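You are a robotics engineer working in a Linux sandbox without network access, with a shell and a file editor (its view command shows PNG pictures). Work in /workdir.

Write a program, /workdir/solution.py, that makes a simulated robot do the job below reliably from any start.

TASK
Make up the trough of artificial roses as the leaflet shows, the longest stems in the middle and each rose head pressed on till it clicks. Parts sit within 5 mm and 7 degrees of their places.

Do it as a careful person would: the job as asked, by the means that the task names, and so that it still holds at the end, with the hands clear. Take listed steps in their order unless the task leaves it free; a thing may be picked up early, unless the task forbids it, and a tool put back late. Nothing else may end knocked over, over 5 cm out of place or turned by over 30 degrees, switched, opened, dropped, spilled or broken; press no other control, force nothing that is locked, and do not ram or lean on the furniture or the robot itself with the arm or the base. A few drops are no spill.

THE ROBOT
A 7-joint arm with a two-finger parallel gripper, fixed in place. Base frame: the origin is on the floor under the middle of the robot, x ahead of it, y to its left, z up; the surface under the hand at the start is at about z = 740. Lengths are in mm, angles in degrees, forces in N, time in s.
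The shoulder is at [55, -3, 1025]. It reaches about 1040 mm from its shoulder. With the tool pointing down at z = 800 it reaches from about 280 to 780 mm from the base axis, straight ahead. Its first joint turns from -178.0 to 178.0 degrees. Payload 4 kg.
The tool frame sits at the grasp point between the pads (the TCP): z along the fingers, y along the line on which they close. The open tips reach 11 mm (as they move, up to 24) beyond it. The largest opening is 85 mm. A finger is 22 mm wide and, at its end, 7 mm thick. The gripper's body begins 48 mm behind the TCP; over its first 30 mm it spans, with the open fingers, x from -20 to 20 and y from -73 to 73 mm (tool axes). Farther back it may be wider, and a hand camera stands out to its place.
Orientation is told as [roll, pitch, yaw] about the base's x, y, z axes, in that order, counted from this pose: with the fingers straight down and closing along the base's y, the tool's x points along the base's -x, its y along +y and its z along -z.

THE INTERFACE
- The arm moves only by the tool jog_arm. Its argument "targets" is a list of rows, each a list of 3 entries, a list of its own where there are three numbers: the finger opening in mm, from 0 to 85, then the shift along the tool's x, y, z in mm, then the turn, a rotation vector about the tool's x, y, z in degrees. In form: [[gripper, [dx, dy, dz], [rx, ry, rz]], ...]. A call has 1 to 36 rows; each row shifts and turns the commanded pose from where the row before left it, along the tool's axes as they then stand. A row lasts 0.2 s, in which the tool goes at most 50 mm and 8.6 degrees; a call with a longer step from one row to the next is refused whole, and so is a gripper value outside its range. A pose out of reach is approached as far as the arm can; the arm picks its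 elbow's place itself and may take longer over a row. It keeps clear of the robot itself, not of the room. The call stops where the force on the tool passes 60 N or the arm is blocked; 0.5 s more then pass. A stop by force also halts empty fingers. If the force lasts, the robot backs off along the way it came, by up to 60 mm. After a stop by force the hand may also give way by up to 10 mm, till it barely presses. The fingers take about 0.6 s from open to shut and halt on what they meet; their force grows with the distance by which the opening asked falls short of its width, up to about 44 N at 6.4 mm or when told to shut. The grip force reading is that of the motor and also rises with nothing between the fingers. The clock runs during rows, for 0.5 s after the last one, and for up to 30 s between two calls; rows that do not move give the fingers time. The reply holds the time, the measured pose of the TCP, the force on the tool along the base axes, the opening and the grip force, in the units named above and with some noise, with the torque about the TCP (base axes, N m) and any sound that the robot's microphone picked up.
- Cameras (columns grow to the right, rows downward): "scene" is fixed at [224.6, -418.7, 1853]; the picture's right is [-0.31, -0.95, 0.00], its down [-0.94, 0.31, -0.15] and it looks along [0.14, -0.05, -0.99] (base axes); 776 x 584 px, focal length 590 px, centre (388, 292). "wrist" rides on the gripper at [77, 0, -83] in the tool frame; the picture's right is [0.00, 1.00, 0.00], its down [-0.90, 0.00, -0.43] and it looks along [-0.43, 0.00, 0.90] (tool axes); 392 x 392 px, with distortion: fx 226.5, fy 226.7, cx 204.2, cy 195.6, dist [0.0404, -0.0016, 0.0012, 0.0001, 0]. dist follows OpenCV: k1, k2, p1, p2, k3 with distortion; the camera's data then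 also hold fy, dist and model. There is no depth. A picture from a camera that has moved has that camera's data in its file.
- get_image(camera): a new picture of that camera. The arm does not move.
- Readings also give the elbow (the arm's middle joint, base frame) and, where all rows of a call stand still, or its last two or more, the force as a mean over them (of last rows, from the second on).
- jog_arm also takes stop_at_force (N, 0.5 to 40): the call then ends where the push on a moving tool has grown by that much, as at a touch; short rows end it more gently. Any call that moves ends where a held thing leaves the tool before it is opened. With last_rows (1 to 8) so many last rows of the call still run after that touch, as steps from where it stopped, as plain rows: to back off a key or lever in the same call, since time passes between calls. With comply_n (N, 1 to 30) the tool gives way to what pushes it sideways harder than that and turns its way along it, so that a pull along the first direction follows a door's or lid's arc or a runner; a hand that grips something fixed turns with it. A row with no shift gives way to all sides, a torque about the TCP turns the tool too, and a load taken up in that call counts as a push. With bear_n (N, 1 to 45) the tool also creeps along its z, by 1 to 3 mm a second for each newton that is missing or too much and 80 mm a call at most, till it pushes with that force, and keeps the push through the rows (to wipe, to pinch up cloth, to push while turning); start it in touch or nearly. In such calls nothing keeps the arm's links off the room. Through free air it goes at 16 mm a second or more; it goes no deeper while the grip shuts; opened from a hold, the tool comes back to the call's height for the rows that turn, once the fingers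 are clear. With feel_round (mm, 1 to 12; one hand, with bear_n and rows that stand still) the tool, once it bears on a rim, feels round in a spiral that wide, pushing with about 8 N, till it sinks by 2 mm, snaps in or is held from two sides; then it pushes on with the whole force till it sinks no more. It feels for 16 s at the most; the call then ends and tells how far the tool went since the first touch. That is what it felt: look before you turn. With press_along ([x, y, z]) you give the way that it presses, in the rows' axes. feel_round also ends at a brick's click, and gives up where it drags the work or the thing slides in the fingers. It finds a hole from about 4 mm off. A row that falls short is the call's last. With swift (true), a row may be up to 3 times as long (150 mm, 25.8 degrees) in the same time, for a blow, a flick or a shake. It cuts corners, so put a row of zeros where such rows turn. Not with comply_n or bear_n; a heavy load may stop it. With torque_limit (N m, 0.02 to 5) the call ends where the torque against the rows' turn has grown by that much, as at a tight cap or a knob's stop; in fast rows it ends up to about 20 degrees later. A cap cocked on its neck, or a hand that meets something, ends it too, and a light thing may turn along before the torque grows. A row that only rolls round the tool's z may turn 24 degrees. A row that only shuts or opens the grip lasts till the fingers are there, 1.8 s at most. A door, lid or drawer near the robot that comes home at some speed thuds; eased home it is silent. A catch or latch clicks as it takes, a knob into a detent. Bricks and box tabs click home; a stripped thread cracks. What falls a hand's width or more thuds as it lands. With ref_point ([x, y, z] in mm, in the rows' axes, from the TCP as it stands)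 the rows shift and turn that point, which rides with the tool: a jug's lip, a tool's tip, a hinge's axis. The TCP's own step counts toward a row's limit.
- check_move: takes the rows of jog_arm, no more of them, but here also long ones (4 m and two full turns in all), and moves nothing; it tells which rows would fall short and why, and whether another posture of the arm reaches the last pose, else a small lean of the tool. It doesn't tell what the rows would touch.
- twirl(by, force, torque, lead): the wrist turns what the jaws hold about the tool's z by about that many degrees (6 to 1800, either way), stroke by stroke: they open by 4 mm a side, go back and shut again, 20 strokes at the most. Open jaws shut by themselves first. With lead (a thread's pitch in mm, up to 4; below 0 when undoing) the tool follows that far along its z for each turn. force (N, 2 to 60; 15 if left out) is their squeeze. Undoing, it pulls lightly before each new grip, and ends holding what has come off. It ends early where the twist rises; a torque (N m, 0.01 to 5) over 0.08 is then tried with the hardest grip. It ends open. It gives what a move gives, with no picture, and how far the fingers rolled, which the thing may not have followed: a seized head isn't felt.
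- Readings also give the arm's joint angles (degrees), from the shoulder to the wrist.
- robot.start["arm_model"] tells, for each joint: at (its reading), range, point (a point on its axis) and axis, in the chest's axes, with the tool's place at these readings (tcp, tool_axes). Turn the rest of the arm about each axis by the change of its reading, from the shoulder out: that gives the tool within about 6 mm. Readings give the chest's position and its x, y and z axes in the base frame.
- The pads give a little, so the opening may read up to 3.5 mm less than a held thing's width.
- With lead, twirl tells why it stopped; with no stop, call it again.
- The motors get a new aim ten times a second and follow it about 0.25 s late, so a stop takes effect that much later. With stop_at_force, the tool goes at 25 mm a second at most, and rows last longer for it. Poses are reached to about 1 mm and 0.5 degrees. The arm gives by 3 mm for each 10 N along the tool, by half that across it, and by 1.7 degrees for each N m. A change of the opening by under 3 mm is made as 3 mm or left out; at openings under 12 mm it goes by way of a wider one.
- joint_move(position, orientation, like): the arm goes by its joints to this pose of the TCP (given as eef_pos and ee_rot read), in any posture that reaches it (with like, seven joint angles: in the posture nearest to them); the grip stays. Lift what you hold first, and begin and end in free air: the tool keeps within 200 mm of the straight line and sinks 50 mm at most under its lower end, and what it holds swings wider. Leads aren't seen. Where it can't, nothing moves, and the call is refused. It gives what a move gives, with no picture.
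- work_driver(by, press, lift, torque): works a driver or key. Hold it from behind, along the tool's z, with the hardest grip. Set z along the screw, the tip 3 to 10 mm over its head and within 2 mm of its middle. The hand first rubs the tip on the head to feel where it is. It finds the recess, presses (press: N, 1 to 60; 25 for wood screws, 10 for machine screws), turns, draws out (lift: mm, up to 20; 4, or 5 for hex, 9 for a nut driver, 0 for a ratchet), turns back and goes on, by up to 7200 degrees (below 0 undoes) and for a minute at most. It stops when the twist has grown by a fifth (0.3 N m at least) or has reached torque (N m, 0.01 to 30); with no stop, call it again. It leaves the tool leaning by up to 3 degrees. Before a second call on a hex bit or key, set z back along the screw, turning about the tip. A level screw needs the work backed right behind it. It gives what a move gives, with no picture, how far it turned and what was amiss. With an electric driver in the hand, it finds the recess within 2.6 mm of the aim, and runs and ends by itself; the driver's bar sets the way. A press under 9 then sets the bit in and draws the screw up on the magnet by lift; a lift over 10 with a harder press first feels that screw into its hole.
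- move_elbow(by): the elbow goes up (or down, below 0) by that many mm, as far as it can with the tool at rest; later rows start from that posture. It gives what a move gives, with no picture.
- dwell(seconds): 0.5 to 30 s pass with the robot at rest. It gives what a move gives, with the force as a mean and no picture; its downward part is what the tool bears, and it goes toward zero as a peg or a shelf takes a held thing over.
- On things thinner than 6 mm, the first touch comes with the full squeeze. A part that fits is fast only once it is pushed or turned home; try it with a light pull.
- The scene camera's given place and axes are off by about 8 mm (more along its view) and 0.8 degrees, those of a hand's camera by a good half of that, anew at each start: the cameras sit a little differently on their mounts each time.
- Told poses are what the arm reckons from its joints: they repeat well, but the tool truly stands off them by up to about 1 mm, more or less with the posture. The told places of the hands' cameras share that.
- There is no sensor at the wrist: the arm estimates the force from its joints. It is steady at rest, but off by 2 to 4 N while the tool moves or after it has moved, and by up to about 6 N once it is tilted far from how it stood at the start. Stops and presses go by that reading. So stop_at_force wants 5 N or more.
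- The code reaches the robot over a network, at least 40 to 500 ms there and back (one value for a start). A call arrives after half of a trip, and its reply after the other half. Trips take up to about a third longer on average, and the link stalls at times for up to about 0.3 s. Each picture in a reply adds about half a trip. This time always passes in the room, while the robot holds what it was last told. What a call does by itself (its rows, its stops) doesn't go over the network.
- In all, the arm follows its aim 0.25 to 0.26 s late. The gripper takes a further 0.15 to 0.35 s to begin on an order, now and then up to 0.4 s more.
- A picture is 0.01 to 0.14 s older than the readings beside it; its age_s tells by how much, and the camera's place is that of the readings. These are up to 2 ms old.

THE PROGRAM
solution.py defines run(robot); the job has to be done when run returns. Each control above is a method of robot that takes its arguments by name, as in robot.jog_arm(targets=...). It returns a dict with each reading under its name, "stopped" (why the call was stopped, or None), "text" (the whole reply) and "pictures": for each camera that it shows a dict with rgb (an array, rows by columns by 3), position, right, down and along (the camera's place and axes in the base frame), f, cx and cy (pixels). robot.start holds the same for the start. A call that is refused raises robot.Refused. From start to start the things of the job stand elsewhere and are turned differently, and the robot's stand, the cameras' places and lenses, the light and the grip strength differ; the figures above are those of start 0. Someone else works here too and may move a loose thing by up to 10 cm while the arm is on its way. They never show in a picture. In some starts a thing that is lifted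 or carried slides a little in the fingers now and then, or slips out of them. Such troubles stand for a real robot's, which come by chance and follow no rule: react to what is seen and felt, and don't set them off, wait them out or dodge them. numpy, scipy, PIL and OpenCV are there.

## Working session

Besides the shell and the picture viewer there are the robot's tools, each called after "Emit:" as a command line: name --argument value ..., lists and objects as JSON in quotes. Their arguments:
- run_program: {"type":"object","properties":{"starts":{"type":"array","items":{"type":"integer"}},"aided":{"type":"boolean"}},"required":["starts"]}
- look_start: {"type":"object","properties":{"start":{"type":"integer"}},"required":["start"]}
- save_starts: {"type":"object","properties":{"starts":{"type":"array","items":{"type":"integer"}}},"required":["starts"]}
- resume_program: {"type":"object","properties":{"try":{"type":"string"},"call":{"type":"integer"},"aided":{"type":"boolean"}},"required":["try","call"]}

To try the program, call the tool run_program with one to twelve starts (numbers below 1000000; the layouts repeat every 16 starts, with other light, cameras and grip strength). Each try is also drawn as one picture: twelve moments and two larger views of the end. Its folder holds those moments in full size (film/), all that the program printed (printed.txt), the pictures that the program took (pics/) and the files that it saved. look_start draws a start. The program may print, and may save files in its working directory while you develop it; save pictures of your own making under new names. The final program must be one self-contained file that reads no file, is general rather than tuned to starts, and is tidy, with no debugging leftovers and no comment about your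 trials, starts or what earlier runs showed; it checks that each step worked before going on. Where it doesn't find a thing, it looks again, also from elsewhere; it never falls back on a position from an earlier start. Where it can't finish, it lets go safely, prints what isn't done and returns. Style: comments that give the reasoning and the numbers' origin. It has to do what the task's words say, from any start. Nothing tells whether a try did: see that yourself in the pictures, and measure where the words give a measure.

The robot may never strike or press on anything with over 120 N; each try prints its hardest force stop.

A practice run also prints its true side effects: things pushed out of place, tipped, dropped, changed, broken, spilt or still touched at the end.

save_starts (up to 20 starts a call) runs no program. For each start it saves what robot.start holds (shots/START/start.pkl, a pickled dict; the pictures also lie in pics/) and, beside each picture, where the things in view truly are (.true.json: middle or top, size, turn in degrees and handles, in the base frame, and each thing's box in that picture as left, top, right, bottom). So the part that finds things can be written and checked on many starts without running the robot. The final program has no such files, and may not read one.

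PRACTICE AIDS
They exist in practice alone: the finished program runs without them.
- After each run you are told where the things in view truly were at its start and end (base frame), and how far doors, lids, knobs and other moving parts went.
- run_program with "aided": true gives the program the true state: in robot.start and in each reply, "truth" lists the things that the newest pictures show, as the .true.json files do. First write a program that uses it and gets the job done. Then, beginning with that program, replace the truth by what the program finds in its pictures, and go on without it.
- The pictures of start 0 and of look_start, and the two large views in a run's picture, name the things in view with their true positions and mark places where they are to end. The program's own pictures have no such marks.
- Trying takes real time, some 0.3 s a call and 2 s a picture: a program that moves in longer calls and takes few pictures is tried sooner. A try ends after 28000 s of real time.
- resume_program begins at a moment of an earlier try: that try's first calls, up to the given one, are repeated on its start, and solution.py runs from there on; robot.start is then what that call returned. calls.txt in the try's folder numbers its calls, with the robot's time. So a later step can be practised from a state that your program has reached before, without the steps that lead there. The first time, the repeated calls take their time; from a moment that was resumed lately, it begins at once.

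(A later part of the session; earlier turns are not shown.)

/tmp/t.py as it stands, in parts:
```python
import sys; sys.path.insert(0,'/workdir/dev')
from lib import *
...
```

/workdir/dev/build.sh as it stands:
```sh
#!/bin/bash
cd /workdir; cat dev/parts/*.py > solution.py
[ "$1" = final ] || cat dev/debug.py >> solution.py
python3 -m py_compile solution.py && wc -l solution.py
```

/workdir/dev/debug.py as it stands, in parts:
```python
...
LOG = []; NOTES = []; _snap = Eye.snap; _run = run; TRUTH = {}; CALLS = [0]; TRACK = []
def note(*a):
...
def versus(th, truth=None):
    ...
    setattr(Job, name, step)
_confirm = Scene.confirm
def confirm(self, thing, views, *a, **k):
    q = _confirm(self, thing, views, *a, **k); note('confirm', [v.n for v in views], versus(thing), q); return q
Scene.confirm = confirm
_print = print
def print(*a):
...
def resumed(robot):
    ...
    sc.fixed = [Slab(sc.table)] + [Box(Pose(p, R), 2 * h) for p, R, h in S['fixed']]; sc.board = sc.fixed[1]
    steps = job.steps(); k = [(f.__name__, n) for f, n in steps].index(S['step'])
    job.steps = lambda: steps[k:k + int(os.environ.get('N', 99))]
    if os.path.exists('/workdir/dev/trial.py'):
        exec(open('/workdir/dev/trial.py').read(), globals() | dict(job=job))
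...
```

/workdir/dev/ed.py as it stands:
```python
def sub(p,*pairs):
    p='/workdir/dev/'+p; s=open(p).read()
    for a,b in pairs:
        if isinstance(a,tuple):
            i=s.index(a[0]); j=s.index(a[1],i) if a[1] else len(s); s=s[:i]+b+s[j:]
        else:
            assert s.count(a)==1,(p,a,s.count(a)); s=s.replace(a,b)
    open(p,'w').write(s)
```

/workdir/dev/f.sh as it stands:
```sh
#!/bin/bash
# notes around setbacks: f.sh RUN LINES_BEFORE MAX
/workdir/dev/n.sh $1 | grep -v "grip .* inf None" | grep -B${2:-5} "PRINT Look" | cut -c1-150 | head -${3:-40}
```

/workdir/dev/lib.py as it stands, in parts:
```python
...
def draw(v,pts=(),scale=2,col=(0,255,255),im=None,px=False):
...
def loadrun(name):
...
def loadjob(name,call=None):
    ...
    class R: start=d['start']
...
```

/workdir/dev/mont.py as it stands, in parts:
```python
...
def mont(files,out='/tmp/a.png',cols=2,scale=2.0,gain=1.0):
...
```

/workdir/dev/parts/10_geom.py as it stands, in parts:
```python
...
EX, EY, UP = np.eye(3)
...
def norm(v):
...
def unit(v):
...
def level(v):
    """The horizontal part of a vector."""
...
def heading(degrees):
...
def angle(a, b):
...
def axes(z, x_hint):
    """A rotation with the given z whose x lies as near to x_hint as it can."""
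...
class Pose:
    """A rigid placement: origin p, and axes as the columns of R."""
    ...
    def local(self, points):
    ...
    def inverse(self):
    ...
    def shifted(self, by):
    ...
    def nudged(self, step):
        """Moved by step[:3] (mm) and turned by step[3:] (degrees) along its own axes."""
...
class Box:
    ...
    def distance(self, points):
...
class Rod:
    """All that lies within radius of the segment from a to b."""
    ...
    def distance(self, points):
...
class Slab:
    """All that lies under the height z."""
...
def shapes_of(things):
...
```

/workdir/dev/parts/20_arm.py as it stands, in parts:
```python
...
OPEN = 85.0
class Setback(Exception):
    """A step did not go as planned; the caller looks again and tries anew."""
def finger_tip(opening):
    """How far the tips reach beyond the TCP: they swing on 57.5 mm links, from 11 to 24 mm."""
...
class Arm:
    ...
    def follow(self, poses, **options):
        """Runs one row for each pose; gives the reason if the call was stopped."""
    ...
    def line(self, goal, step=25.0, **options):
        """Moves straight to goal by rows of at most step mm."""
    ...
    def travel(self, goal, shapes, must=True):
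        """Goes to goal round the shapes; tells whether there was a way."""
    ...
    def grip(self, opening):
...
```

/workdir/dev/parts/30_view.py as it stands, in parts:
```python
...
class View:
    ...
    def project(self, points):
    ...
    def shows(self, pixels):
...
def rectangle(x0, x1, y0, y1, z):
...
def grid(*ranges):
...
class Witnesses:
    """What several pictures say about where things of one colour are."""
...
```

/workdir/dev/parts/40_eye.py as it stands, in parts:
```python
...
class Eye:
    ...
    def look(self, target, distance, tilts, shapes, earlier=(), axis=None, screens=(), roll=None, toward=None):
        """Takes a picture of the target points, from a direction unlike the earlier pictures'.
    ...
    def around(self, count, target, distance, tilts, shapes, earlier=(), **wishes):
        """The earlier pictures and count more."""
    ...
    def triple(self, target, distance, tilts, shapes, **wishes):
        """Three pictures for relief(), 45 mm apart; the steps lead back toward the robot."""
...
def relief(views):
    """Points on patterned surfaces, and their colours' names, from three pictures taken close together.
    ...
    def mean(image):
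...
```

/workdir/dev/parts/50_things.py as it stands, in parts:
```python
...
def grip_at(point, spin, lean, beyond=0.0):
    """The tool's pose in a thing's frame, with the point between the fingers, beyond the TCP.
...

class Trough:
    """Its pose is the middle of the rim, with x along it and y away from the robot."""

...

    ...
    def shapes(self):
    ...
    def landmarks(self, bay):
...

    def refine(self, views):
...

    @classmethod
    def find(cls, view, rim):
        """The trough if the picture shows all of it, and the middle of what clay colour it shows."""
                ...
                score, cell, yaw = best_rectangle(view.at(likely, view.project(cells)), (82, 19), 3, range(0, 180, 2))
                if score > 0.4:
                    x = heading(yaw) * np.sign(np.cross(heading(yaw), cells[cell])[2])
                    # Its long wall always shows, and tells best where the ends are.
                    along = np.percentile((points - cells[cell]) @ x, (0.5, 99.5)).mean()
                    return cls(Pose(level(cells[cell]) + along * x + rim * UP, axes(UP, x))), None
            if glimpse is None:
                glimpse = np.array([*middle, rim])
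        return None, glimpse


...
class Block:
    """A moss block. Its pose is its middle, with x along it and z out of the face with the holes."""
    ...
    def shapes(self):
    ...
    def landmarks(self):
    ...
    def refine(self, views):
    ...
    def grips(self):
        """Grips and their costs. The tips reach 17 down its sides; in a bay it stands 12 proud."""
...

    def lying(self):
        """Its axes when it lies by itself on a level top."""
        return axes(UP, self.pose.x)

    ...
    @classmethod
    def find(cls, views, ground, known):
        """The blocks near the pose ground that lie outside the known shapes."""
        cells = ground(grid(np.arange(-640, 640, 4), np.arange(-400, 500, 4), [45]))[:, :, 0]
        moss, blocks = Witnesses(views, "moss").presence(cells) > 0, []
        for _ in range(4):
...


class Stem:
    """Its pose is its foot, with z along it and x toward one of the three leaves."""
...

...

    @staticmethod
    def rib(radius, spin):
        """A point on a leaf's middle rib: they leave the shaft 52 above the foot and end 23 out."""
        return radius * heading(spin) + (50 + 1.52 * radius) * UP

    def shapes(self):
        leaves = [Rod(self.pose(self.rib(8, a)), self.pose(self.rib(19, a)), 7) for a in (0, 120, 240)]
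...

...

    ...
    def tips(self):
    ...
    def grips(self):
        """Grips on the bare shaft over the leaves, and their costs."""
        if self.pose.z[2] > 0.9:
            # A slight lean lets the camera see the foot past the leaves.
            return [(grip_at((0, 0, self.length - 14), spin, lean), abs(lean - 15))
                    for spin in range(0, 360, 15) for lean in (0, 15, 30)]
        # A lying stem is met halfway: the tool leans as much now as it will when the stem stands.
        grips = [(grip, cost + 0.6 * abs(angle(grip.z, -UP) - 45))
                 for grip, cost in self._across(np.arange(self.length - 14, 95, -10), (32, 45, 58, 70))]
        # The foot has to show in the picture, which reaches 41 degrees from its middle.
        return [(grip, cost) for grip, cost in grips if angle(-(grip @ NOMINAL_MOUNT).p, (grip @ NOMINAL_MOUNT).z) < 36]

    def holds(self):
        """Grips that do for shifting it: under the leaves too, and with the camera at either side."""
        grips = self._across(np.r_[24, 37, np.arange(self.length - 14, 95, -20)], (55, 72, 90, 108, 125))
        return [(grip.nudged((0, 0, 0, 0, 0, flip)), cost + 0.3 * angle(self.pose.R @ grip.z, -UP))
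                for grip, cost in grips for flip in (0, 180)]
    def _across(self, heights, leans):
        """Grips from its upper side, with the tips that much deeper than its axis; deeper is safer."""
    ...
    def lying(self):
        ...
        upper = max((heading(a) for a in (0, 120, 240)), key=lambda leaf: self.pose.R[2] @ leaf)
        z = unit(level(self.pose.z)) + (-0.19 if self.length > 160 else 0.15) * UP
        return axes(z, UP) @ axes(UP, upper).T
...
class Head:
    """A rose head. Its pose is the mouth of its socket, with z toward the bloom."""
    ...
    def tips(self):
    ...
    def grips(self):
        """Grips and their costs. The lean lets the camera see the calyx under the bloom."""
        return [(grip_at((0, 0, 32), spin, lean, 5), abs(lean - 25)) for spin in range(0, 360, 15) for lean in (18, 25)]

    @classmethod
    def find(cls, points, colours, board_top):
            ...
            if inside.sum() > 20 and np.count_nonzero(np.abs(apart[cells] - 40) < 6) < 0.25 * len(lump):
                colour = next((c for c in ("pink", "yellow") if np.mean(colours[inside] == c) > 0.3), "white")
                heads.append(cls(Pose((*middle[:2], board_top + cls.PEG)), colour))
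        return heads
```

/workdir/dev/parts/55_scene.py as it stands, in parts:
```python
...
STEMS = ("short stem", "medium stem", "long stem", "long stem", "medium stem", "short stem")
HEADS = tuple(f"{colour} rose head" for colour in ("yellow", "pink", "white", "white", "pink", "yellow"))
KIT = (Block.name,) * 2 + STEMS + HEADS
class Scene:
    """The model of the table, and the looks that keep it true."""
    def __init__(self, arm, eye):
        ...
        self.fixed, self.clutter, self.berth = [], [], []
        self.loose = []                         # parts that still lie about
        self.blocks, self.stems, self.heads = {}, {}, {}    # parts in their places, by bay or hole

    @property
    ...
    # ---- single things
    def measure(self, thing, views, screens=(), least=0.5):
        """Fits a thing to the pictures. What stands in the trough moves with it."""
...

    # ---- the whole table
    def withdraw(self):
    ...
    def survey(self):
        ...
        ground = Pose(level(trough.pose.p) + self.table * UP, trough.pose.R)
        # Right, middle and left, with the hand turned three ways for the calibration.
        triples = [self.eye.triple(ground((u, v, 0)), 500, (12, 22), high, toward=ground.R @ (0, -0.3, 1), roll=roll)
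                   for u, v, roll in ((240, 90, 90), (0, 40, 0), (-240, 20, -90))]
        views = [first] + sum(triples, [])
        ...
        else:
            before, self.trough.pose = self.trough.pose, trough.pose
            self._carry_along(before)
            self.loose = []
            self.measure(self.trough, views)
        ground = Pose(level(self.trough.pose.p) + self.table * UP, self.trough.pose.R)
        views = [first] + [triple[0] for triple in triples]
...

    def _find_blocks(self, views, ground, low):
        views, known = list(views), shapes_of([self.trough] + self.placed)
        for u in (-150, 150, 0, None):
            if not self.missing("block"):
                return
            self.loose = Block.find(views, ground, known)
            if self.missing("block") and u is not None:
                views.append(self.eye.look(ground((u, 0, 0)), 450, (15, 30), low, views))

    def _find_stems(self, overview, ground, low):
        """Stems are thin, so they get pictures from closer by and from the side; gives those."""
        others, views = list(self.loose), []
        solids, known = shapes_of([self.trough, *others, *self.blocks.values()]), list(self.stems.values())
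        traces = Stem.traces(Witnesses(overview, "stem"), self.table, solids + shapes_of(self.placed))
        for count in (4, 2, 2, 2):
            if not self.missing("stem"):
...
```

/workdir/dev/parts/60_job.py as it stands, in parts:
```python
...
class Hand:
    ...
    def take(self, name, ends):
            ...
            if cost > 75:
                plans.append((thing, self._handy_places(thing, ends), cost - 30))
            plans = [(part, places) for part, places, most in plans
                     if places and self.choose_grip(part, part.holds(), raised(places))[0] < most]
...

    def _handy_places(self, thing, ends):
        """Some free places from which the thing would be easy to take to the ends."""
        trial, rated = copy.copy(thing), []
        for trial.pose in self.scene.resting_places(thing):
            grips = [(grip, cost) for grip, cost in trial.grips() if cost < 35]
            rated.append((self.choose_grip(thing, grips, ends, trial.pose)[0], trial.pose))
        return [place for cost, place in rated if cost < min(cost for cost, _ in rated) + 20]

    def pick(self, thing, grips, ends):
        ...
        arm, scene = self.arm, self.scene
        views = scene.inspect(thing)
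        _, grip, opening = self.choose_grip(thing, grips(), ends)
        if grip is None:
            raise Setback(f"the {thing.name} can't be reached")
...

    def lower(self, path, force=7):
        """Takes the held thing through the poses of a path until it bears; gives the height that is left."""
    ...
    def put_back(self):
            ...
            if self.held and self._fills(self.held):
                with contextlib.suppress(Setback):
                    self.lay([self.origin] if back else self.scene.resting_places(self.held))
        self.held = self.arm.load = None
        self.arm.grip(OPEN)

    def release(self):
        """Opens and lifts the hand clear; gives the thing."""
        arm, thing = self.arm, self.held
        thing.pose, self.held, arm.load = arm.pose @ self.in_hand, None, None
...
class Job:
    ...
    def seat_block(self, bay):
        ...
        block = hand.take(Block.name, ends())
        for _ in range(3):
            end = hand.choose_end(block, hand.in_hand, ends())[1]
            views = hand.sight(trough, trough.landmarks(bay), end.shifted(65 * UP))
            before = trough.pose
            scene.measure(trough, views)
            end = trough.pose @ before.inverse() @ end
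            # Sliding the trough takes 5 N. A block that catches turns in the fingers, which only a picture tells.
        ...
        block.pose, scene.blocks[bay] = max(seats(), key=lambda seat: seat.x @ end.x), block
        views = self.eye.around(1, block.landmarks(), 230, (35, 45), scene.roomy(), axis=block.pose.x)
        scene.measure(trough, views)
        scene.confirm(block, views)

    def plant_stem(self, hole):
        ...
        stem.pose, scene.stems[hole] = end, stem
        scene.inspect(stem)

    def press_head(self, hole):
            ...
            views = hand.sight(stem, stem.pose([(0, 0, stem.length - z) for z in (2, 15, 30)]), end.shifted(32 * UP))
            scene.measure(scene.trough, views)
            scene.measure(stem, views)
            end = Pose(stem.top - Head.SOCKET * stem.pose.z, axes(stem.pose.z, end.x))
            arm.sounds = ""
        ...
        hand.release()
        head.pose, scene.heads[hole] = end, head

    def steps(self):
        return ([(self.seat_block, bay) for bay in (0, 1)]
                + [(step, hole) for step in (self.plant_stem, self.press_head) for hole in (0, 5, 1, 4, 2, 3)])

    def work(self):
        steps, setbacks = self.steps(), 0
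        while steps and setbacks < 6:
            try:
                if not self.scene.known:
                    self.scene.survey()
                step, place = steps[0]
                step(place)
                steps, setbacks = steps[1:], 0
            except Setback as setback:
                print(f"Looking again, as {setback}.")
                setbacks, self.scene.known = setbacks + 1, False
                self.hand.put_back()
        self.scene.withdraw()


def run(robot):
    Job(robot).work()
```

View /tmp/a.png

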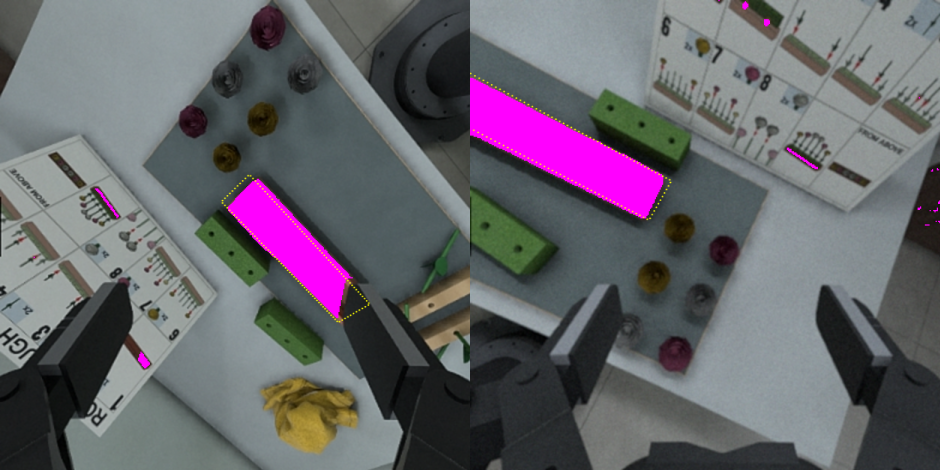

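```bash
cd /workdir && cat > /tmp/e.py <<'E'
import sys; sys.path.insert(0,'/workdir/dev')
from ed import sub
sub('parts/50_things.py',
 (('''                if score > 0.4:
                    x = heading(yaw)''','''            if glimpse is None:'''),'''                x = heading(yaw) * np.sign(np.cross(heading(yaw), cells[cell])[2])
                # Its long wall always shows, and tells best where the ends are.
                along = np.percentile((points - cells[cell]) @ x, (0.5, 99.5)).mean()
                pose = Pose(level(cells[cell]) + along * x + rim * UP, axes(UP, x))
                if score > 0.4 and view.shows(view.project(pose(rectangle(-170, 170, -35, 35, 0)))).all():
                    return cls(pose), None
'''),
 ('''    def find(cls, views, ground, known):
        """The blocks near the pose ground that lie outside the known shapes."""
        cells = ground(grid(np.arange(-640, 640, 4), np.arange(-400, 500, 4), [45]))[:, :, 0]
''','''    def find(cls, views, ground, height, known):
        """The blocks near the pose ground, with their middles at about that height, outside the known shapes."""
        cells = ground(grid(np.arange(-640, 640, 4), np.arange(-400, 500, 4), [height + 15]))[:, :, 0]
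'''))
sub('parts/55_scene.py',
 (('    def measure(self','    # ---- the whole table'),'''    def measure(self, thing, views, least=0.5):
        """Fits a thing to the pictures. What stands in the trough moves with it."""
        before, thing.screens = thing.pose, self.shapes(thing)
        agreed = thing.refine(views)
        if agreed < least:
            thing.pose = before
            raise Setback(f"the {thing.name} is not where it was")
        if thing is self.trough:
            for part in self.placed:
                part.pose = thing.pose @ before.inverse() @ part.pose
        return agreed

    def track_trough(self, bay, views):
        """Measures the trough in these pictures if they show the bay, and else looks at it."""
        marks = self.trough.landmarks(bay)
        if np.mean([view.shows(view.project(marks)) for view in views]) > 0.6:
            with contextlib.suppress(Setback):
                return self.measure(self.trough, views)
        return self.measure(self.trough, self.eye.around(2, marks, 300, (15, 30), self.roomy(), screens=self.shapes(self.trough)))

    def inspect(self, thing, earlier=()):
        """Two more pictures of a thing from close by."""
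        wishes = dict(screens=self.shapes(thing), axis=None if isinstance(thing, Block) else thing.pose.z)
        return self.eye.around(2, thing.landmarks(), *thing.LOOK, self.roomy(), earlier, **wishes)

    def confirm(self, thing):
        """Checks that a part is in its place, from elsewhere too if need be; else it no longer counts as placed."""
        views = []
        for _ in range(2):
            if self._shows_bloom(thing, views) if isinstance(thing, Head) else self._shows_part(thing, views):
                return
        self.forget(thing)
        raise Setback(f"the {thing.name} does not show in its place")

    def _shows_part(self, thing, views):
        views[:] = self.inspect(thing, views)
        with contextlib.suppress(Setback):
            self.measure(self.trough, views)
        trial = copy.copy(thing)
        trial.screens = self.shapes(thing)
        sits = trial.refine(views) > 0.45 and norm(trial.tips() - thing.tips()).max() < 4.5 and angle(trial.pose.z, UP) < 6
        if sits and isinstance(thing, Stem):
            thing.pose = trial.pose             # it may lean in its hole
        return sits

    def _shows_bloom(self, head, views):
        views += self.eye.triple(head.pose((0, 0, 40)), 260, (0, 12), self.roomy() + [Slab(self.table + 290)], earlier=views)
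        points, colours = relief(views[-3:])
        bloom = (head.shapes()[0].distance(points) < 3) & (colours != "green")
        return np.count_nonzero(bloom) > 150 and Head.colour_of(colours[bloom]) == head.colour

    def forget(self, thing):
        self.blocks, self.stems, self.heads = ({place: part for place, part in parts.items() if part is not thing}
                                               for parts in (self.blocks, self.stems, self.heads))

'''),
 ('''        # Right, middle and left, with the hand turned three ways for the calibration.
        triples = [self.eye.triple(ground((u, v, 0)), 500, (12, 22), high, toward=ground.R @ (0, -0.3, 1), roll=roll)
''','''        # Right, middle and left, with the hand turned three ways for the calibration; never twice alike.
        toward = ground.R @ (0, -0.3, 1) + level(self.arm.rng.uniform(-0.15, 0.15, 3))
        triples = [self.eye.triple(ground((u, v, 0)), 500, (12, 22), high, toward=toward, roll=roll)
'''),
 ('''            before, self.trough.pose = self.trough.pose, trough.pose
            self._carry_along(before)
            self.loose = []
            self.measure(self.trough, views)
''','''            self.loose = []
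            self.measure(self.trough, views, guess=trough.pose)
'''),
 ('''    def measure(self, thing, views, least=0.5):
        """Fits a thing to the pictures. What stands in the trough moves with it."""
        before, thing.screens = thing.pose, self.shapes(thing)
        agreed = thing.refine(views)
        if agreed < least:
''','''    def measure(self, thing, views, guess=None):
        """Fits a thing to the pictures, from its pose or from a guess. What stands in the trough moves with it."""
        before, thing.screens, thing.pose = thing.pose, self.shapes(thing), guess or thing.pose
        agreed = thing.refine(views)
        if agreed < 0.5:
'''),
 (('    def _find_blocks(','    def _find_stems('),'''    def _find_blocks(self, views, ground, low):
        """A block lies on the board or the table, unless it has dropped into or onto the trough."""
        views = list(views)
        for u in (-150, 150, 0, None):
            self.loose = []
            for height, others in ((30, [self.trough]), (42, []), (80, [])):
                if self.missing("block"):
                    self.loose += Block.find(views, ground, height, shapes_of(others + self.loose + self.placed))
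            if not self.missing("block") or u is None:
                return
            views.append(self.eye.look(ground((u, 0, 0)), 450, (15, 30), low, views))

'''),
 ('''        solids, known = shapes_of([self.trough, *others, *self.blocks.values()]), list(self.stems.values())
        traces = Stem.traces(Witnesses(overview, "stem"), self.table, solids + shapes_of(self.placed))
''','''        solids = shapes_of([self.trough, *others, *self.blocks.values(), *self.heads.values()])
        traces = Stem.traces(Witnesses(overview, "stem"), self.table, solids)
        for hole, stem in self.stems.items():
            if hole not in self.heads and not np.any(Rod(stem.pose((0, 0, 60)), stem.top, 15).distance(traces) < 0):
                self.forget(stem)
        known = list(self.stems.values())
        traces = traces[distance(solids + shapes_of(known), traces) > 12]
'''))
sub('parts/50_things.py',
 ('''                colour = next((c for c in ("pink", "yellow") if np.mean(colours[inside] == c) > 0.3), "white")
                heads.append(cls(Pose((*middle[:2], board_top + cls.PEG)), colour))
''','''                heads.append(cls(Pose((*middle[:2], board_top + cls.PEG)), cls.colour_of(colours[inside])))
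'''),
 ('''    @classmethod
    def find(cls, points, colours, board_top):''','''    @staticmethod
    def colour_of(colours):
        return next((name for name in ("pink", "yellow") if np.mean(colours == name) > 0.3), "white")

    @classmethod
    def find(cls, points, colours, board_top):'''),
 ('''(-0.19 if self.length > 160 else 0.15)''','''(-0.11 if self.length > 160 else 0.15)'''))
sub('parts/60_job.py',
 ('''                plans.append((thing, self._handy_places(thing, ends), cost - 30))
''','''                plans.append((thing, self._handy_places(thing, ends, cost - 25), cost - 30))
'''),
 ('''    def _handy_places(self, thing, ends):
        """Some free places from which the thing would be easy to take to the ends."""
''','''    def _handy_places(self, thing, ends, most):
        """Some free places from which taking the thing to the ends would cost less than most."""
'''),
 ('''            grips = [(grip, cost) for grip, cost in trial.grips() if cost < 35]
''','''            grips = sorted(trial.grips(), key=lambda grip: grip[1])
'''),
 ('''if cost < min(cost for cost, _ in rated) + 20]''','''if cost < min(most, min(cost for cost, _ in rated) + 20)]'''),
 ('''        views = scene.inspect(thing)
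''','''        views = scene.inspect(thing)
        scene.measure(thing, views)
'''),
 ('''    def lower(self, path, force=7):''','''    def suppose(self, offset):
        """After a miss: takes the thing to sit that far off along the pads, where pictures tell least."""
        self._hold(self.in_hand.shifted(offset * unit(np.cross(EY, self.arm.aim.R[2]))))

    def lower(self, path, force=7):'''),
 ('''            before = trough.pose
            scene.measure(trough, views)
''','''            before = trough.pose
            scene.track_trough(bay, views)
'''),
 ('''        views = self.eye.around(1, block.landmarks(), 230, (35, 45), scene.roomy(), axis=block.pose.x)
        scene.measure(trough, views)
        scene.confirm(block, views)
''','''        scene.confirm(block)
'''),
 ('''        for _ in range(3):
            end = hand.choose_end(stem, hand.in_hand, spins(scene.hole(hole)))[1]
            scene.measure(trough, hand.sight(trough, trough.landmarks(hole // 3), end.shifted(60 * UP)))
''','''        for offset in (0, 4, -4, 8, -8):        # a hole catches the foot from 3.5 off
            end = hand.choose_end(stem, hand.in_hand, spins(scene.hole(hole)))[1]
            scene.track_trough(hole // 3, hand.sight(trough, trough.landmarks(hole // 3), end.shifted(60 * UP)))
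            hand.suppose(offset)
'''),
 ('''        scene.inspect(stem)
''','''        scene.confirm(stem)
'''),
 ('''        for _ in range(3):
            end = hand.choose_end(head,''','''        for offset in (0, 3, -3, 6, -6):
            end = hand.choose_end(head,'''),
 ('''            scene.measure(scene.trough, views)
            scene.measure(stem, views)
''','''            with contextlib.suppress(Setback):
                scene.measure(scene.trough, views)
            try:
                scene.measure(stem, views)
            except Setback:
                scene.measure(stem, scene.inspect(stem))
            hand.suppose(offset)
'''),
 (('''        head.pose, scene.heads[hole] = end, head
''','def run('),'''        head.pose, scene.heads[hole] = end, head
        scene.confirm(head)

    def steps(self):
        """What is left to do, in the leaflet's order: the steps, their places and the parts' names."""
        scene, holes = self.scene, (0, 5, 1, 4, 2, 3)
        return ([(self.seat_block, bay, Block.name) for bay in (0, 1) if bay not in scene.blocks]
                + [(self.plant_stem, hole, STEMS[hole]) for hole in holes if hole not in scene.stems]
                + [(self.press_head, hole, HEADS[hole]) for hole in holes if hole not in scene.heads])

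    def work(self):
        """Gives up after six setbacks in a row that no further part in its place has made good."""
        scene, setbacks, fewest = self.scene, 0, len(KIT)
        while self.steps() and setbacks < 6:
            try:
                if not scene.known:
                    scene.survey()
                step, place, _ = self.steps()[0]
                step(place)
                if len(self.steps()) < fewest:
                    setbacks, fewest = 0, len(self.steps())
            except Setback as setback:
                print(f"Setback: {setback}.")
                setbacks, scene.known = setbacks + 1, False
                self.hand.put_back()
        with contextlib.suppress(Setback):
            scene.withdraw()
        left = [name for _, _, name in self.steps()]
        print(f"Not done. Not in place: {', '.join(left)}." if left else "The trough is made up.")


'''))
sub('debug.py',
 ('''    q = _confirm(self, thing, views, *a, **k); note('confirm', [v.n for v in views], versus(thing), q); return q''','''    t = copy.copy(thing); q = _confirm(self, thing, views); t.screens = self.shapes(thing)
    note('confirm', [v.n for v in views], versus(thing), q, 'q%.2f' % t.refine(views), 'off %.1f' % norm(t.tips() - thing.tips()).max()); return q'''),
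 ('_confirm = Scene.confirm','_confirm = Scene._shows_part'),
 ('Scene.confirm = confirm','''Scene._shows_part = confirm
_bloom = Scene._shows_bloom
def bloom(self, head, views):
    q = _bloom(self, head, views); points, colours = relief(views[-3:]); b = (head.shapes()[0].distance(points) < 3)
    note('bloom', [v.n for v in views], versus(head), q, b.sum(), dict(zip(*[x.tolist() for x in np.unique(colours[b], return_counts=True)]))); return q
Scene._shows_bloom = bloom'''),
 ('''    steps = job.steps(); k = [(f.__name__, n) for f, n in steps].index(S['step'])
    job.steps = lambda: steps[k:k + int(os.environ.get('N', 99))]
''',''))
E
python3 /tmp/e.py; sed -i 's/PRINT Look/PRINT Setb/' dev/f.sh; dev/build.sh; python3 /tmp/t.py; cat /tmp/g.py | head -30
```

```text
2136 solution.py
s10 0:[-2 -4]-0 | s12 0:g 1:g 2:g 3:g 4:[  2 -11]-1 | s13 0:[-7 -5]-1 | s14 0:[4 3]-1 | s3 0:g 1:g 2:g 3:g 4:g 5:[-2 -6]1 | s4 0:g 1:g 2:g 3:g 4:[ 1 -2]-1 | s5 0:[6 7]-3 | s8 0:- 1:[0 8]-1 | s12 0:g 1:g 2:g 3:g 4:[  3 -10]-1 5:[  3 -12]-1 6:[  1 -10]-1 238:[2 0]1 | s13 0:[-7 -6]-1 | s14 0:[4 3]-1 1:g 2:g 3:[ 1 -2]-1 4:[-3  2]-1 5:[-2  2]-1 6:[-3  2]-1 253:g | s3 0:g 1:g 2:g 3:g 4:g 5:[-2 -6]-1 6:[-2 -6]1 111:[ 0 -1]1 125:[ 0 -1]1 | s4 0:g 1:g 2:g 3:g 4:[ 1 -2]-1 | s5 0:[6 6]-3 1:g 2:g 3:g 4:[-1  2]1 5:[-1  2]1 6:[-2  2]1 317:[ 2 -1]1 | import sys,time; sys.path.insert(0,'dev')
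from lib import *
for name in sys.argv[1:]:
    d,V,job=loadjob(name); sc,hand,arm=job.scene,job.hand,job.arm
    K=sc.trough.pose; sc.board=sc.fixed[1]
    pts=sc.clutter[0].points; sc.clutter=[Cloud(pts[distance(shapes_of(sc.loose),pts)>25],4)]
    todo=[(t,[K.nudged((Trough.BAYS[1],0,-13+h,0,0,f)) for h in (10,14,18) for f in (0,180)]) for t in sc.loose if isinstance(t,Block)]
    todo+=[(t,spins(sc.hole(([k for k in range(6) if STEMS[k]==t.name and k not in sc.stems])[-1]))) for t in sc.loose if isinstance(t,Stem) and t.pose.z[2]<0.9]
    print('##',name,'shoulder uv',K.local(arm.shoulder).round())
    for th,ends in todo:
        if isinstance(th,Stem):
            sc.loose=[t for t in sc.loose if not isinstance(t,Block)]
            sc.blocks={b:Block(K.nudged((Trough.BAYS[b],0,-13,0,0,0))) for b in (0,1)}
        t0=time.time(); c=hand.choose_grip(th,th.grips(),ends)[0]
        print(th.name,K.local(th.pose.p).round(),'direct',round(c,1),'under',[t.name for t in sc.lying_on(th)],f'{time.time()-t0:.1f}s')
        if c>60:
            P=hand._handy_places(th,ends); t1=time.time()
            r=hand.choose_grip(th,th.holds(),raised(P)) if P else None
            print('    places',len(P),f'{t1-t0:.1f}s', r and (round(r[0]),r[1].p.round(),round(angle(r[1].z,-UP)),r[2:]) if r and r[1] else r,f'{time.time()-t1:.1f}s')
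            if r and r[1]:
                e=hand.choose_end(th,r[1].inverse(),raised(P))[1]; print('    end',K.local(e.p).round(),(e.z@K.R).round(2))
```

```bash
cd /workdir && python3 - <<'E'
import sys; sys.path.insert(0,'/workdir/dev')
from ed import sub
sub('parts/60_job.py',('''            grips = sorted(trial.grips(), key=lambda grip: grip[1])
            rated.append((self.choose_grip(thing, grips, ends, trial.pose)[0], trial.pose))''','''            rated.append((self.choose_grip(thing, trial.grips(), ends, trial.pose)[0], trial.pose))'''))
E
sed -i 's/hand._handy_places(th,ends)/hand._handy_places(th,ends,c-25)/' /tmp/g.py; dev/build.sh
cat > dev/trial.py <<'E'
sc, hand, arm, eye = job.scene, job.hand, job.arm, job.eye
K = sc.trough.pose
spots = [(-130,-110,40),(-20,-160,80),(90,-110,130),(-130,-170,200),(110,-170,170),(-20,-95,230)]
for (u,v,h), head in zip(spots, list(sc.loose)):
    ends = spins(level(K((u,v,0))) + (749+h)*UP)
    hand.pick(head, head.grips, ends)
    end = hand.choose_end(head, hand.in_hand, ends)[1]
    arm.travel(end @ hand.in_hand.inverse(), sc.shapes())
    arm.grip(70); hand.held = arm.load = None
    arm.follow([arm.aim]*8)
    arm.line(arm.aim.shifted(40*UP))
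arm.grip(OPEN)
sc.withdraw()
low = sc.roomy() + [Slab(sc.table+205)]
for u in (-100, 80):
    eye.triple(level(K((u,-130,0)))+760*UP, 340, (0,12), low)
eye.triple(level(K((0,-130,0)))+760*UP, 500, (12,22), low)
T = {}
for L in LOG[-9:]:
    for t in L['truth']:
        if 'head' in t['name'] and all(norm(np.subtract(t['centre'], o)) > 10 for o in T): T[tuple(t['centre'])] = t
for c, t in T.items():
    n = len(LOG)
    try: eye.around(4, np.array(c, float), 230, (20, 35), sc.roomy())
    except Setback as e: print(e)
    print(t['name'], K.local(np.array(c,float)).round(), t['tilt'], n)
E
echo "019_start3 374" > dev/resume.txt; python3 /tmp/g.py 019_start13 019_start12 2>&1 | tail
```

```text
2135 solution.py
## 019_start13 shoulder uv [   7. -546.  230.]
long stem [ 112. -135.  -22.] direct 144.4 under [] 0.2s
    places 20 5.0s (17, array([ -4., -10.,  20.]), 108, (34,)) 0.6s
    end [  85. -192.  -16.] [-0.99  0.   -0.11]
## 019_start12 shoulder uv [ -92. -545.  231.]
long stem [ 104. -195.  -22.] direct 75.9 under [] 0.1s
    places 0 4.6s None 0.0s
long stem [-191.  -78.  -13.] direct inf under [] 0.1s
    places 9 4.6s (inf, None, 85.0) 0.7s
```

Emit:
resume_program --try "019_start3" --call 374 --aided true

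```text
start 3: the program ran to its end; ended at 1015 s after 201 calls; force stops 0; side effects: none; picture: runs/020_start3/film.png
truly, at the start (base frame, mm): moss block middle [416.0, -351.0, 774.0], turned -19.0 degrees; moss block middle [483.0, -617.0, 774.0], turned -135.0 degrees; short stem middle [621.0, -82.0, 756.0], turned 88.0 degrees; medium stem middle [621.0, -202.0, 831.0], turned -135.0 degrees; long stem middle [625.0, -314.0, 845.0], turned -135.0 degrees; long stem middle [568.0, -255.0, 846.0], turned -135.0 degrees; medium stem middle [677.0, -259.0, 831.0], turned -135.0 degrees; short stem middle [491.0, -259.0, 765.0], turned -172.0 degrees; yellow rose head middle [254.0, -566.0, 787.0], turned -135.0 degrees; pink rose head middle [258.0, -675.0, 787.0], turned -135.0 degrees; white rose head middle [198.0, -509.0, 787.0], turned -135.0 degrees; white rose head middle [201.0, -619.0, 787.0], turned -135.0 degrees; pink rose head middle [145.0, -562.0, 787.0], turned -135.0 degrees; yellow rose head middle [311.0, -622.0, 787.0], turned -135.0 degrees; flower kit board middle [449.0, -449.0, 758.0], turned -135.0 degrees; flower trough middle [486.0, -486.0, 772.0], turned -135.0 degrees
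truly, at the end (base frame, mm): moss block middle [540.0, -430.0, 782.0], turned -135.0 degrees; moss block middle [431.0, -540.0, 782.0], turned -134.0 degrees; short stem middle [397.0, -575.0, 835.0], turned -47.0 degrees; medium stem middle [432.0, -544.0, 850.0], turned -166.0 degrees; long stem middle [499.0, -467.0, 865.0], turned 99.0 degrees; long stem middle [465.0, -505.0, 866.0], turned 105.0 degrees; short stem middle [573.0, -393.0, 835.0], turned 86.0 degrees; yellow rose head middle [386.0, -358.0, 771.0], turned -135.0 degrees; pink rose head middle [498.0, -317.0, 771.0], turned -136.0 degrees; white rose head middle [443.0, -436.0, 771.0], turned -162.0 degrees; white rose head middle [341.0, -473.0, 771.0], turned -119.0 degrees; pink rose head middle [289.0, -443.0, 771.0], turned -151.0 degrees; yellow rose head middle [446.0, -292.0, 766.0], turned -148.0 degrees; flower kit board middle [449.0, -449.0, 758.0], turned -135.0 degrees; flower trough middle [485.0, -486.0, 772.0], turned -135.0 degrees
yellow rose head [ -22. -160.  -25.] 0 27
pink rose head [-130. -110.  -25.] 0 31
white rose head [ -6. -65. -25.] 90 35
white rose head [  92. -111.  -25.] 0 39
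pink rose head [ 107. -169.  -25.] 0 43
yellow rose head [-111. -164.  -30.] 57 47
pics 51 calls 575 cpu 4 wall 452 clock 1014.7
```

```bash
cd /workdir && rm dev/trial.py.x 2>/dev/null; mv dev/trial.py dev/trial_drop.py; cat > /tmp/v.py <<'E'
import sys; sys.path.insert(0,'/workdir/dev')
from lib import *
d,V=loadrun('020_start3')
ims=[draw(V[n],scale=1.3) for n in (18,21,27,35,36,47)]
mont(ims,cols=3,scale=1)
E
python3 /tmp/v.py
```

```text
(no output)
```

View /tmp/a.png

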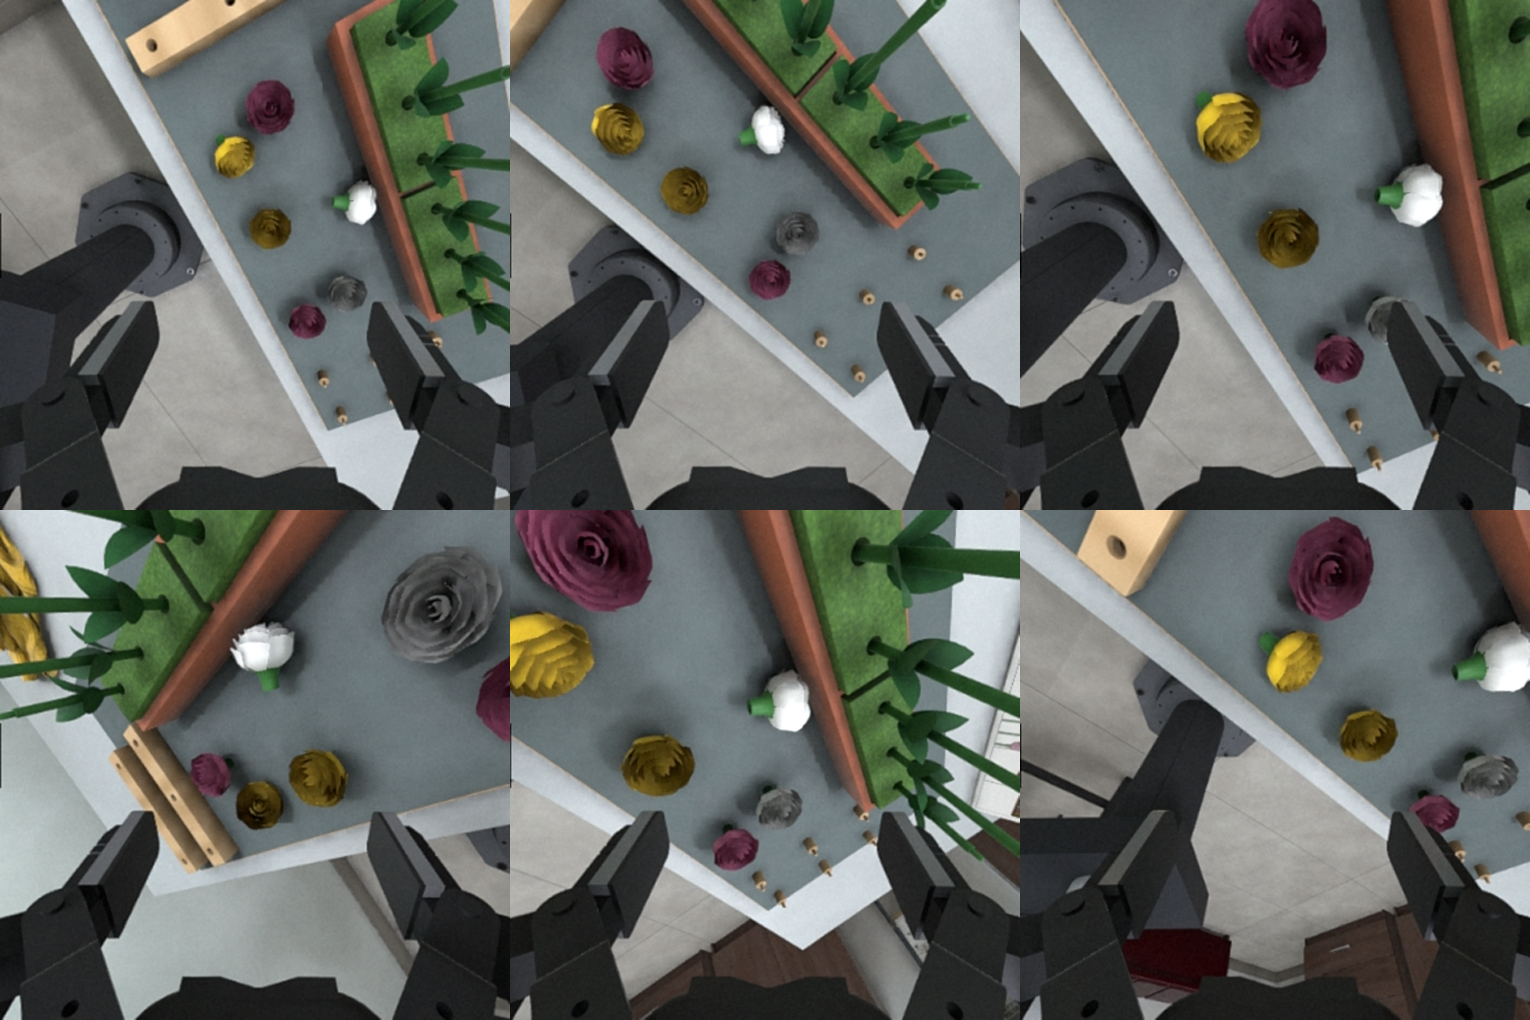

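```bash
cd /workdir && cat > /tmp/v.py <<'E'
import sys; sys.path.insert(0,'/workdir/dev')
from lib import *
d,V=loadrun('020_start3'); _,_,job=loadjob('019_start3',374); sc=job.scene; sc.loose=[]
T={tuple(t['centre']):t for v in V[18:] for t in v.truth if 'head' in t['name']}
known=sc.shapes()[2:]
for n in (18,21,24):
    P,C=relief(V[n:n+3])
    keep=(np.abs(P[:,2]-sc.table-65)<50)&(C!='green'); keep[keep]=distance(known,P[keep])>8
    H=Head.find(P[keep],C[keep],749); print(n,len(H))
    for c,t in T.items():
        near=keep&(norm(level(P-c))<26)&(P[:,2]>762); h=min(H,key=lambda h:norm(level(h.pose.p-c)))
        print('  ',t['name'][:5],t['tilt'],near.sum(),len(np.unique(np.rint(P[near]/4),axis=0)),near.any() and np.percentile(P[near,2],(10,50,90,98)).round(),h.colour,(h.pose.p-c)[:2].round(1))
d,V=loadrun('019_start3')
for n in (2,15):
  P,C=relief(V[n:n+3])
  for t in V[n].truth:
    if 'head' in t['name']:
        near=(norm(level(P-t['centre']))<26)&(P[:,2]>762)
        if near.any(): print(n,t['name'][:5],near.sum(),np.percentile(P[near,2],(10,50,90,98)).round())
E
python3 /tmp/v.py
```

```text
18 5
   yello 0 409 115 [777. 781. 788. 792.] yellow [ 3.6 -4.9]
   pink  0 538 128 [779. 783. 787. 793.] yellow [-43.4  14.6]
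   white 90 448 148 [764. 782. 792. 797.] white [-4.1 -3.7]
   white 0 0 0 False pink [-52.5  25.1]
   pink  0 522 193 [772. 783. 792. 796.] pink [-0.5 -4.9]
   yello 57 733 198 [770. 779. 790. 793.] yellow [  8.6 -10.4]
21 7
   yello 0 404 114 [777. 783. 790. 792.] yellow [ 1.6 -1.5]
   pink  0 48 18 [770. 778. 786. 787.] yellow [-51.9  15.3]
   white 90 681 192 [769. 781. 793. 799.] white [-1.3 -7.6]
   white 0 307 109 [778. 785. 797. 804.] pink [-53.4  27.6]
   pink  0 375 125 [775. 783. 791. 799.] pink [-1.4 -2.4]
   yello 57 642 161 [775. 784. 792. 795.] yellow [ 0.1 -9.7]
24 9
   yello 0 204 98 [774. 784. 793. 796.] yellow [-1.6 -3.5]
   pink  0 370 149 [775. 780. 790. 801.] yellow [-54.8  24. ]
   white 90 351 153 [768. 778. 788. 796.] white [-4.5 -3.3]
   white 0 228 114 [778. 788. 809. 827.] white [97.5 33.7]
   pink  0 293 132 [771. 779. 801. 804.] white [-87.6 -59.7]
   yello 57 471 175 [771. 781. 789. 797.] yellow [-2.8 -1. ]
2 yello 478 [786. 795. 807. 822.]
2 pink  375 [786. 798. 806. 812.]
2 white 251 [782. 795. 819. 824.]
2 white 235 [787. 799. 816. 830.]
2 pink  339 [783. 795. 807. 819.]
2 yello 445 [789. 800. 806. 813.]
15 yello 690 [795. 802. 811. 816.]
15 pink  680 [797. 801. 810. 819.]
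15 white 347 [794. 801. 809. 815.]
15 white 517 [795. 799. 810. 813.]
15 pink  448 [794. 799. 809. 814.]
15 yello 677 [794. 802. 806. 812.]
```

```bash
cd /workdir && cat > /tmp/e.py <<'E'
import sys; sys.path.insert(0,'/workdir/dev')
from ed import sub
sub('parts/50_things.py',
 ('''class Trough:
''','''def grips_across(thing, heights, leans, depths):
    """Grips and costs for a round thing that lies: from its upper side, with the tips that much beyond its axis."""
    upper = np.degrees(np.arctan2(*thing.pose.R[2, 1::-1]))
    return [(grip_at((0, 0, height), upper + roll, lean, finger_tip(thing.WIDTH) - depth),
             0.5 * abs(roll) + 4 * (max(depths) - depth))   # deeper is safer
            for height in heights for lean in leans for roll in (0, -14, 14, -28, 28) for depth in depths]


def either_way(thing, grips):
    """The grips with the camera at either side, and upright ones preferred."""
    return [(grip.nudged((0, 0, 0, 0, 0, flip)), cost + 0.3 * angle(thing.pose.R @ grip.z, -UP))
            for grip, cost in grips for flip in (0, 180)]


class Trough:
'''),
 ('''self._across(np.arange(self.length - 14, 95, -10), (32, 45, 58, 70))]''','''grips_across(self, np.arange(self.length - 14, 95, -10), (32, 45, 58, 70), (13, 9, 5))]'''),
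 (('''        """Grips that do for shifting it: under the leaves too''','''    def lying(self):
        """Its axes when it lies on two'''),'''        """Grips that do for shifting it: under the leaves too."""
        heights = np.r_[24, 37, np.arange(self.length - 14, 95, -20)]
        return either_way(self, grips_across(self, heights, (55, 72, 90, 108, 125), (13, 9, 5)))

'''),
 ('''        return [(grip_at((0, 0, 32), spin, lean, 5), abs(lean - 25)) for spin in range(0, 360, 15) for lean in (18, 25)]
''','''        if self.pose.z[2] > 0.9:
            return [(grip_at((0, 0, 32), spin, lean, 5), abs(lean - 25)) for spin in range(0, 360, 15) for lean in (18, 25)]
        return [(grip, cost + 0.5 * angle(grip.z, -UP)) for grip, cost in grips_across(self, [32], (25, 35, 45, 55), (16, 12, 8))]

    def holds(self):
        """Grips that do for shifting it."""
        if self.pose.z[2] > 0.9:
            return [(grip_at((0, 0, 32), spin, lean, 5), lean / 3) for spin in range(0, 360, 15) for lean in (0, 20, 40)]
        return either_way(self, grips_across(self, [33], range(40, 141, 20), (16, 10, 5)))

    def lying(self):
        """Its axes at rest on a level top, where it stands or lies just as it is put down."""
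        return self.pose.R
'''))
E
python3 /tmp/e.py; dev/build.sh
```

```text
2154 solution.py
```

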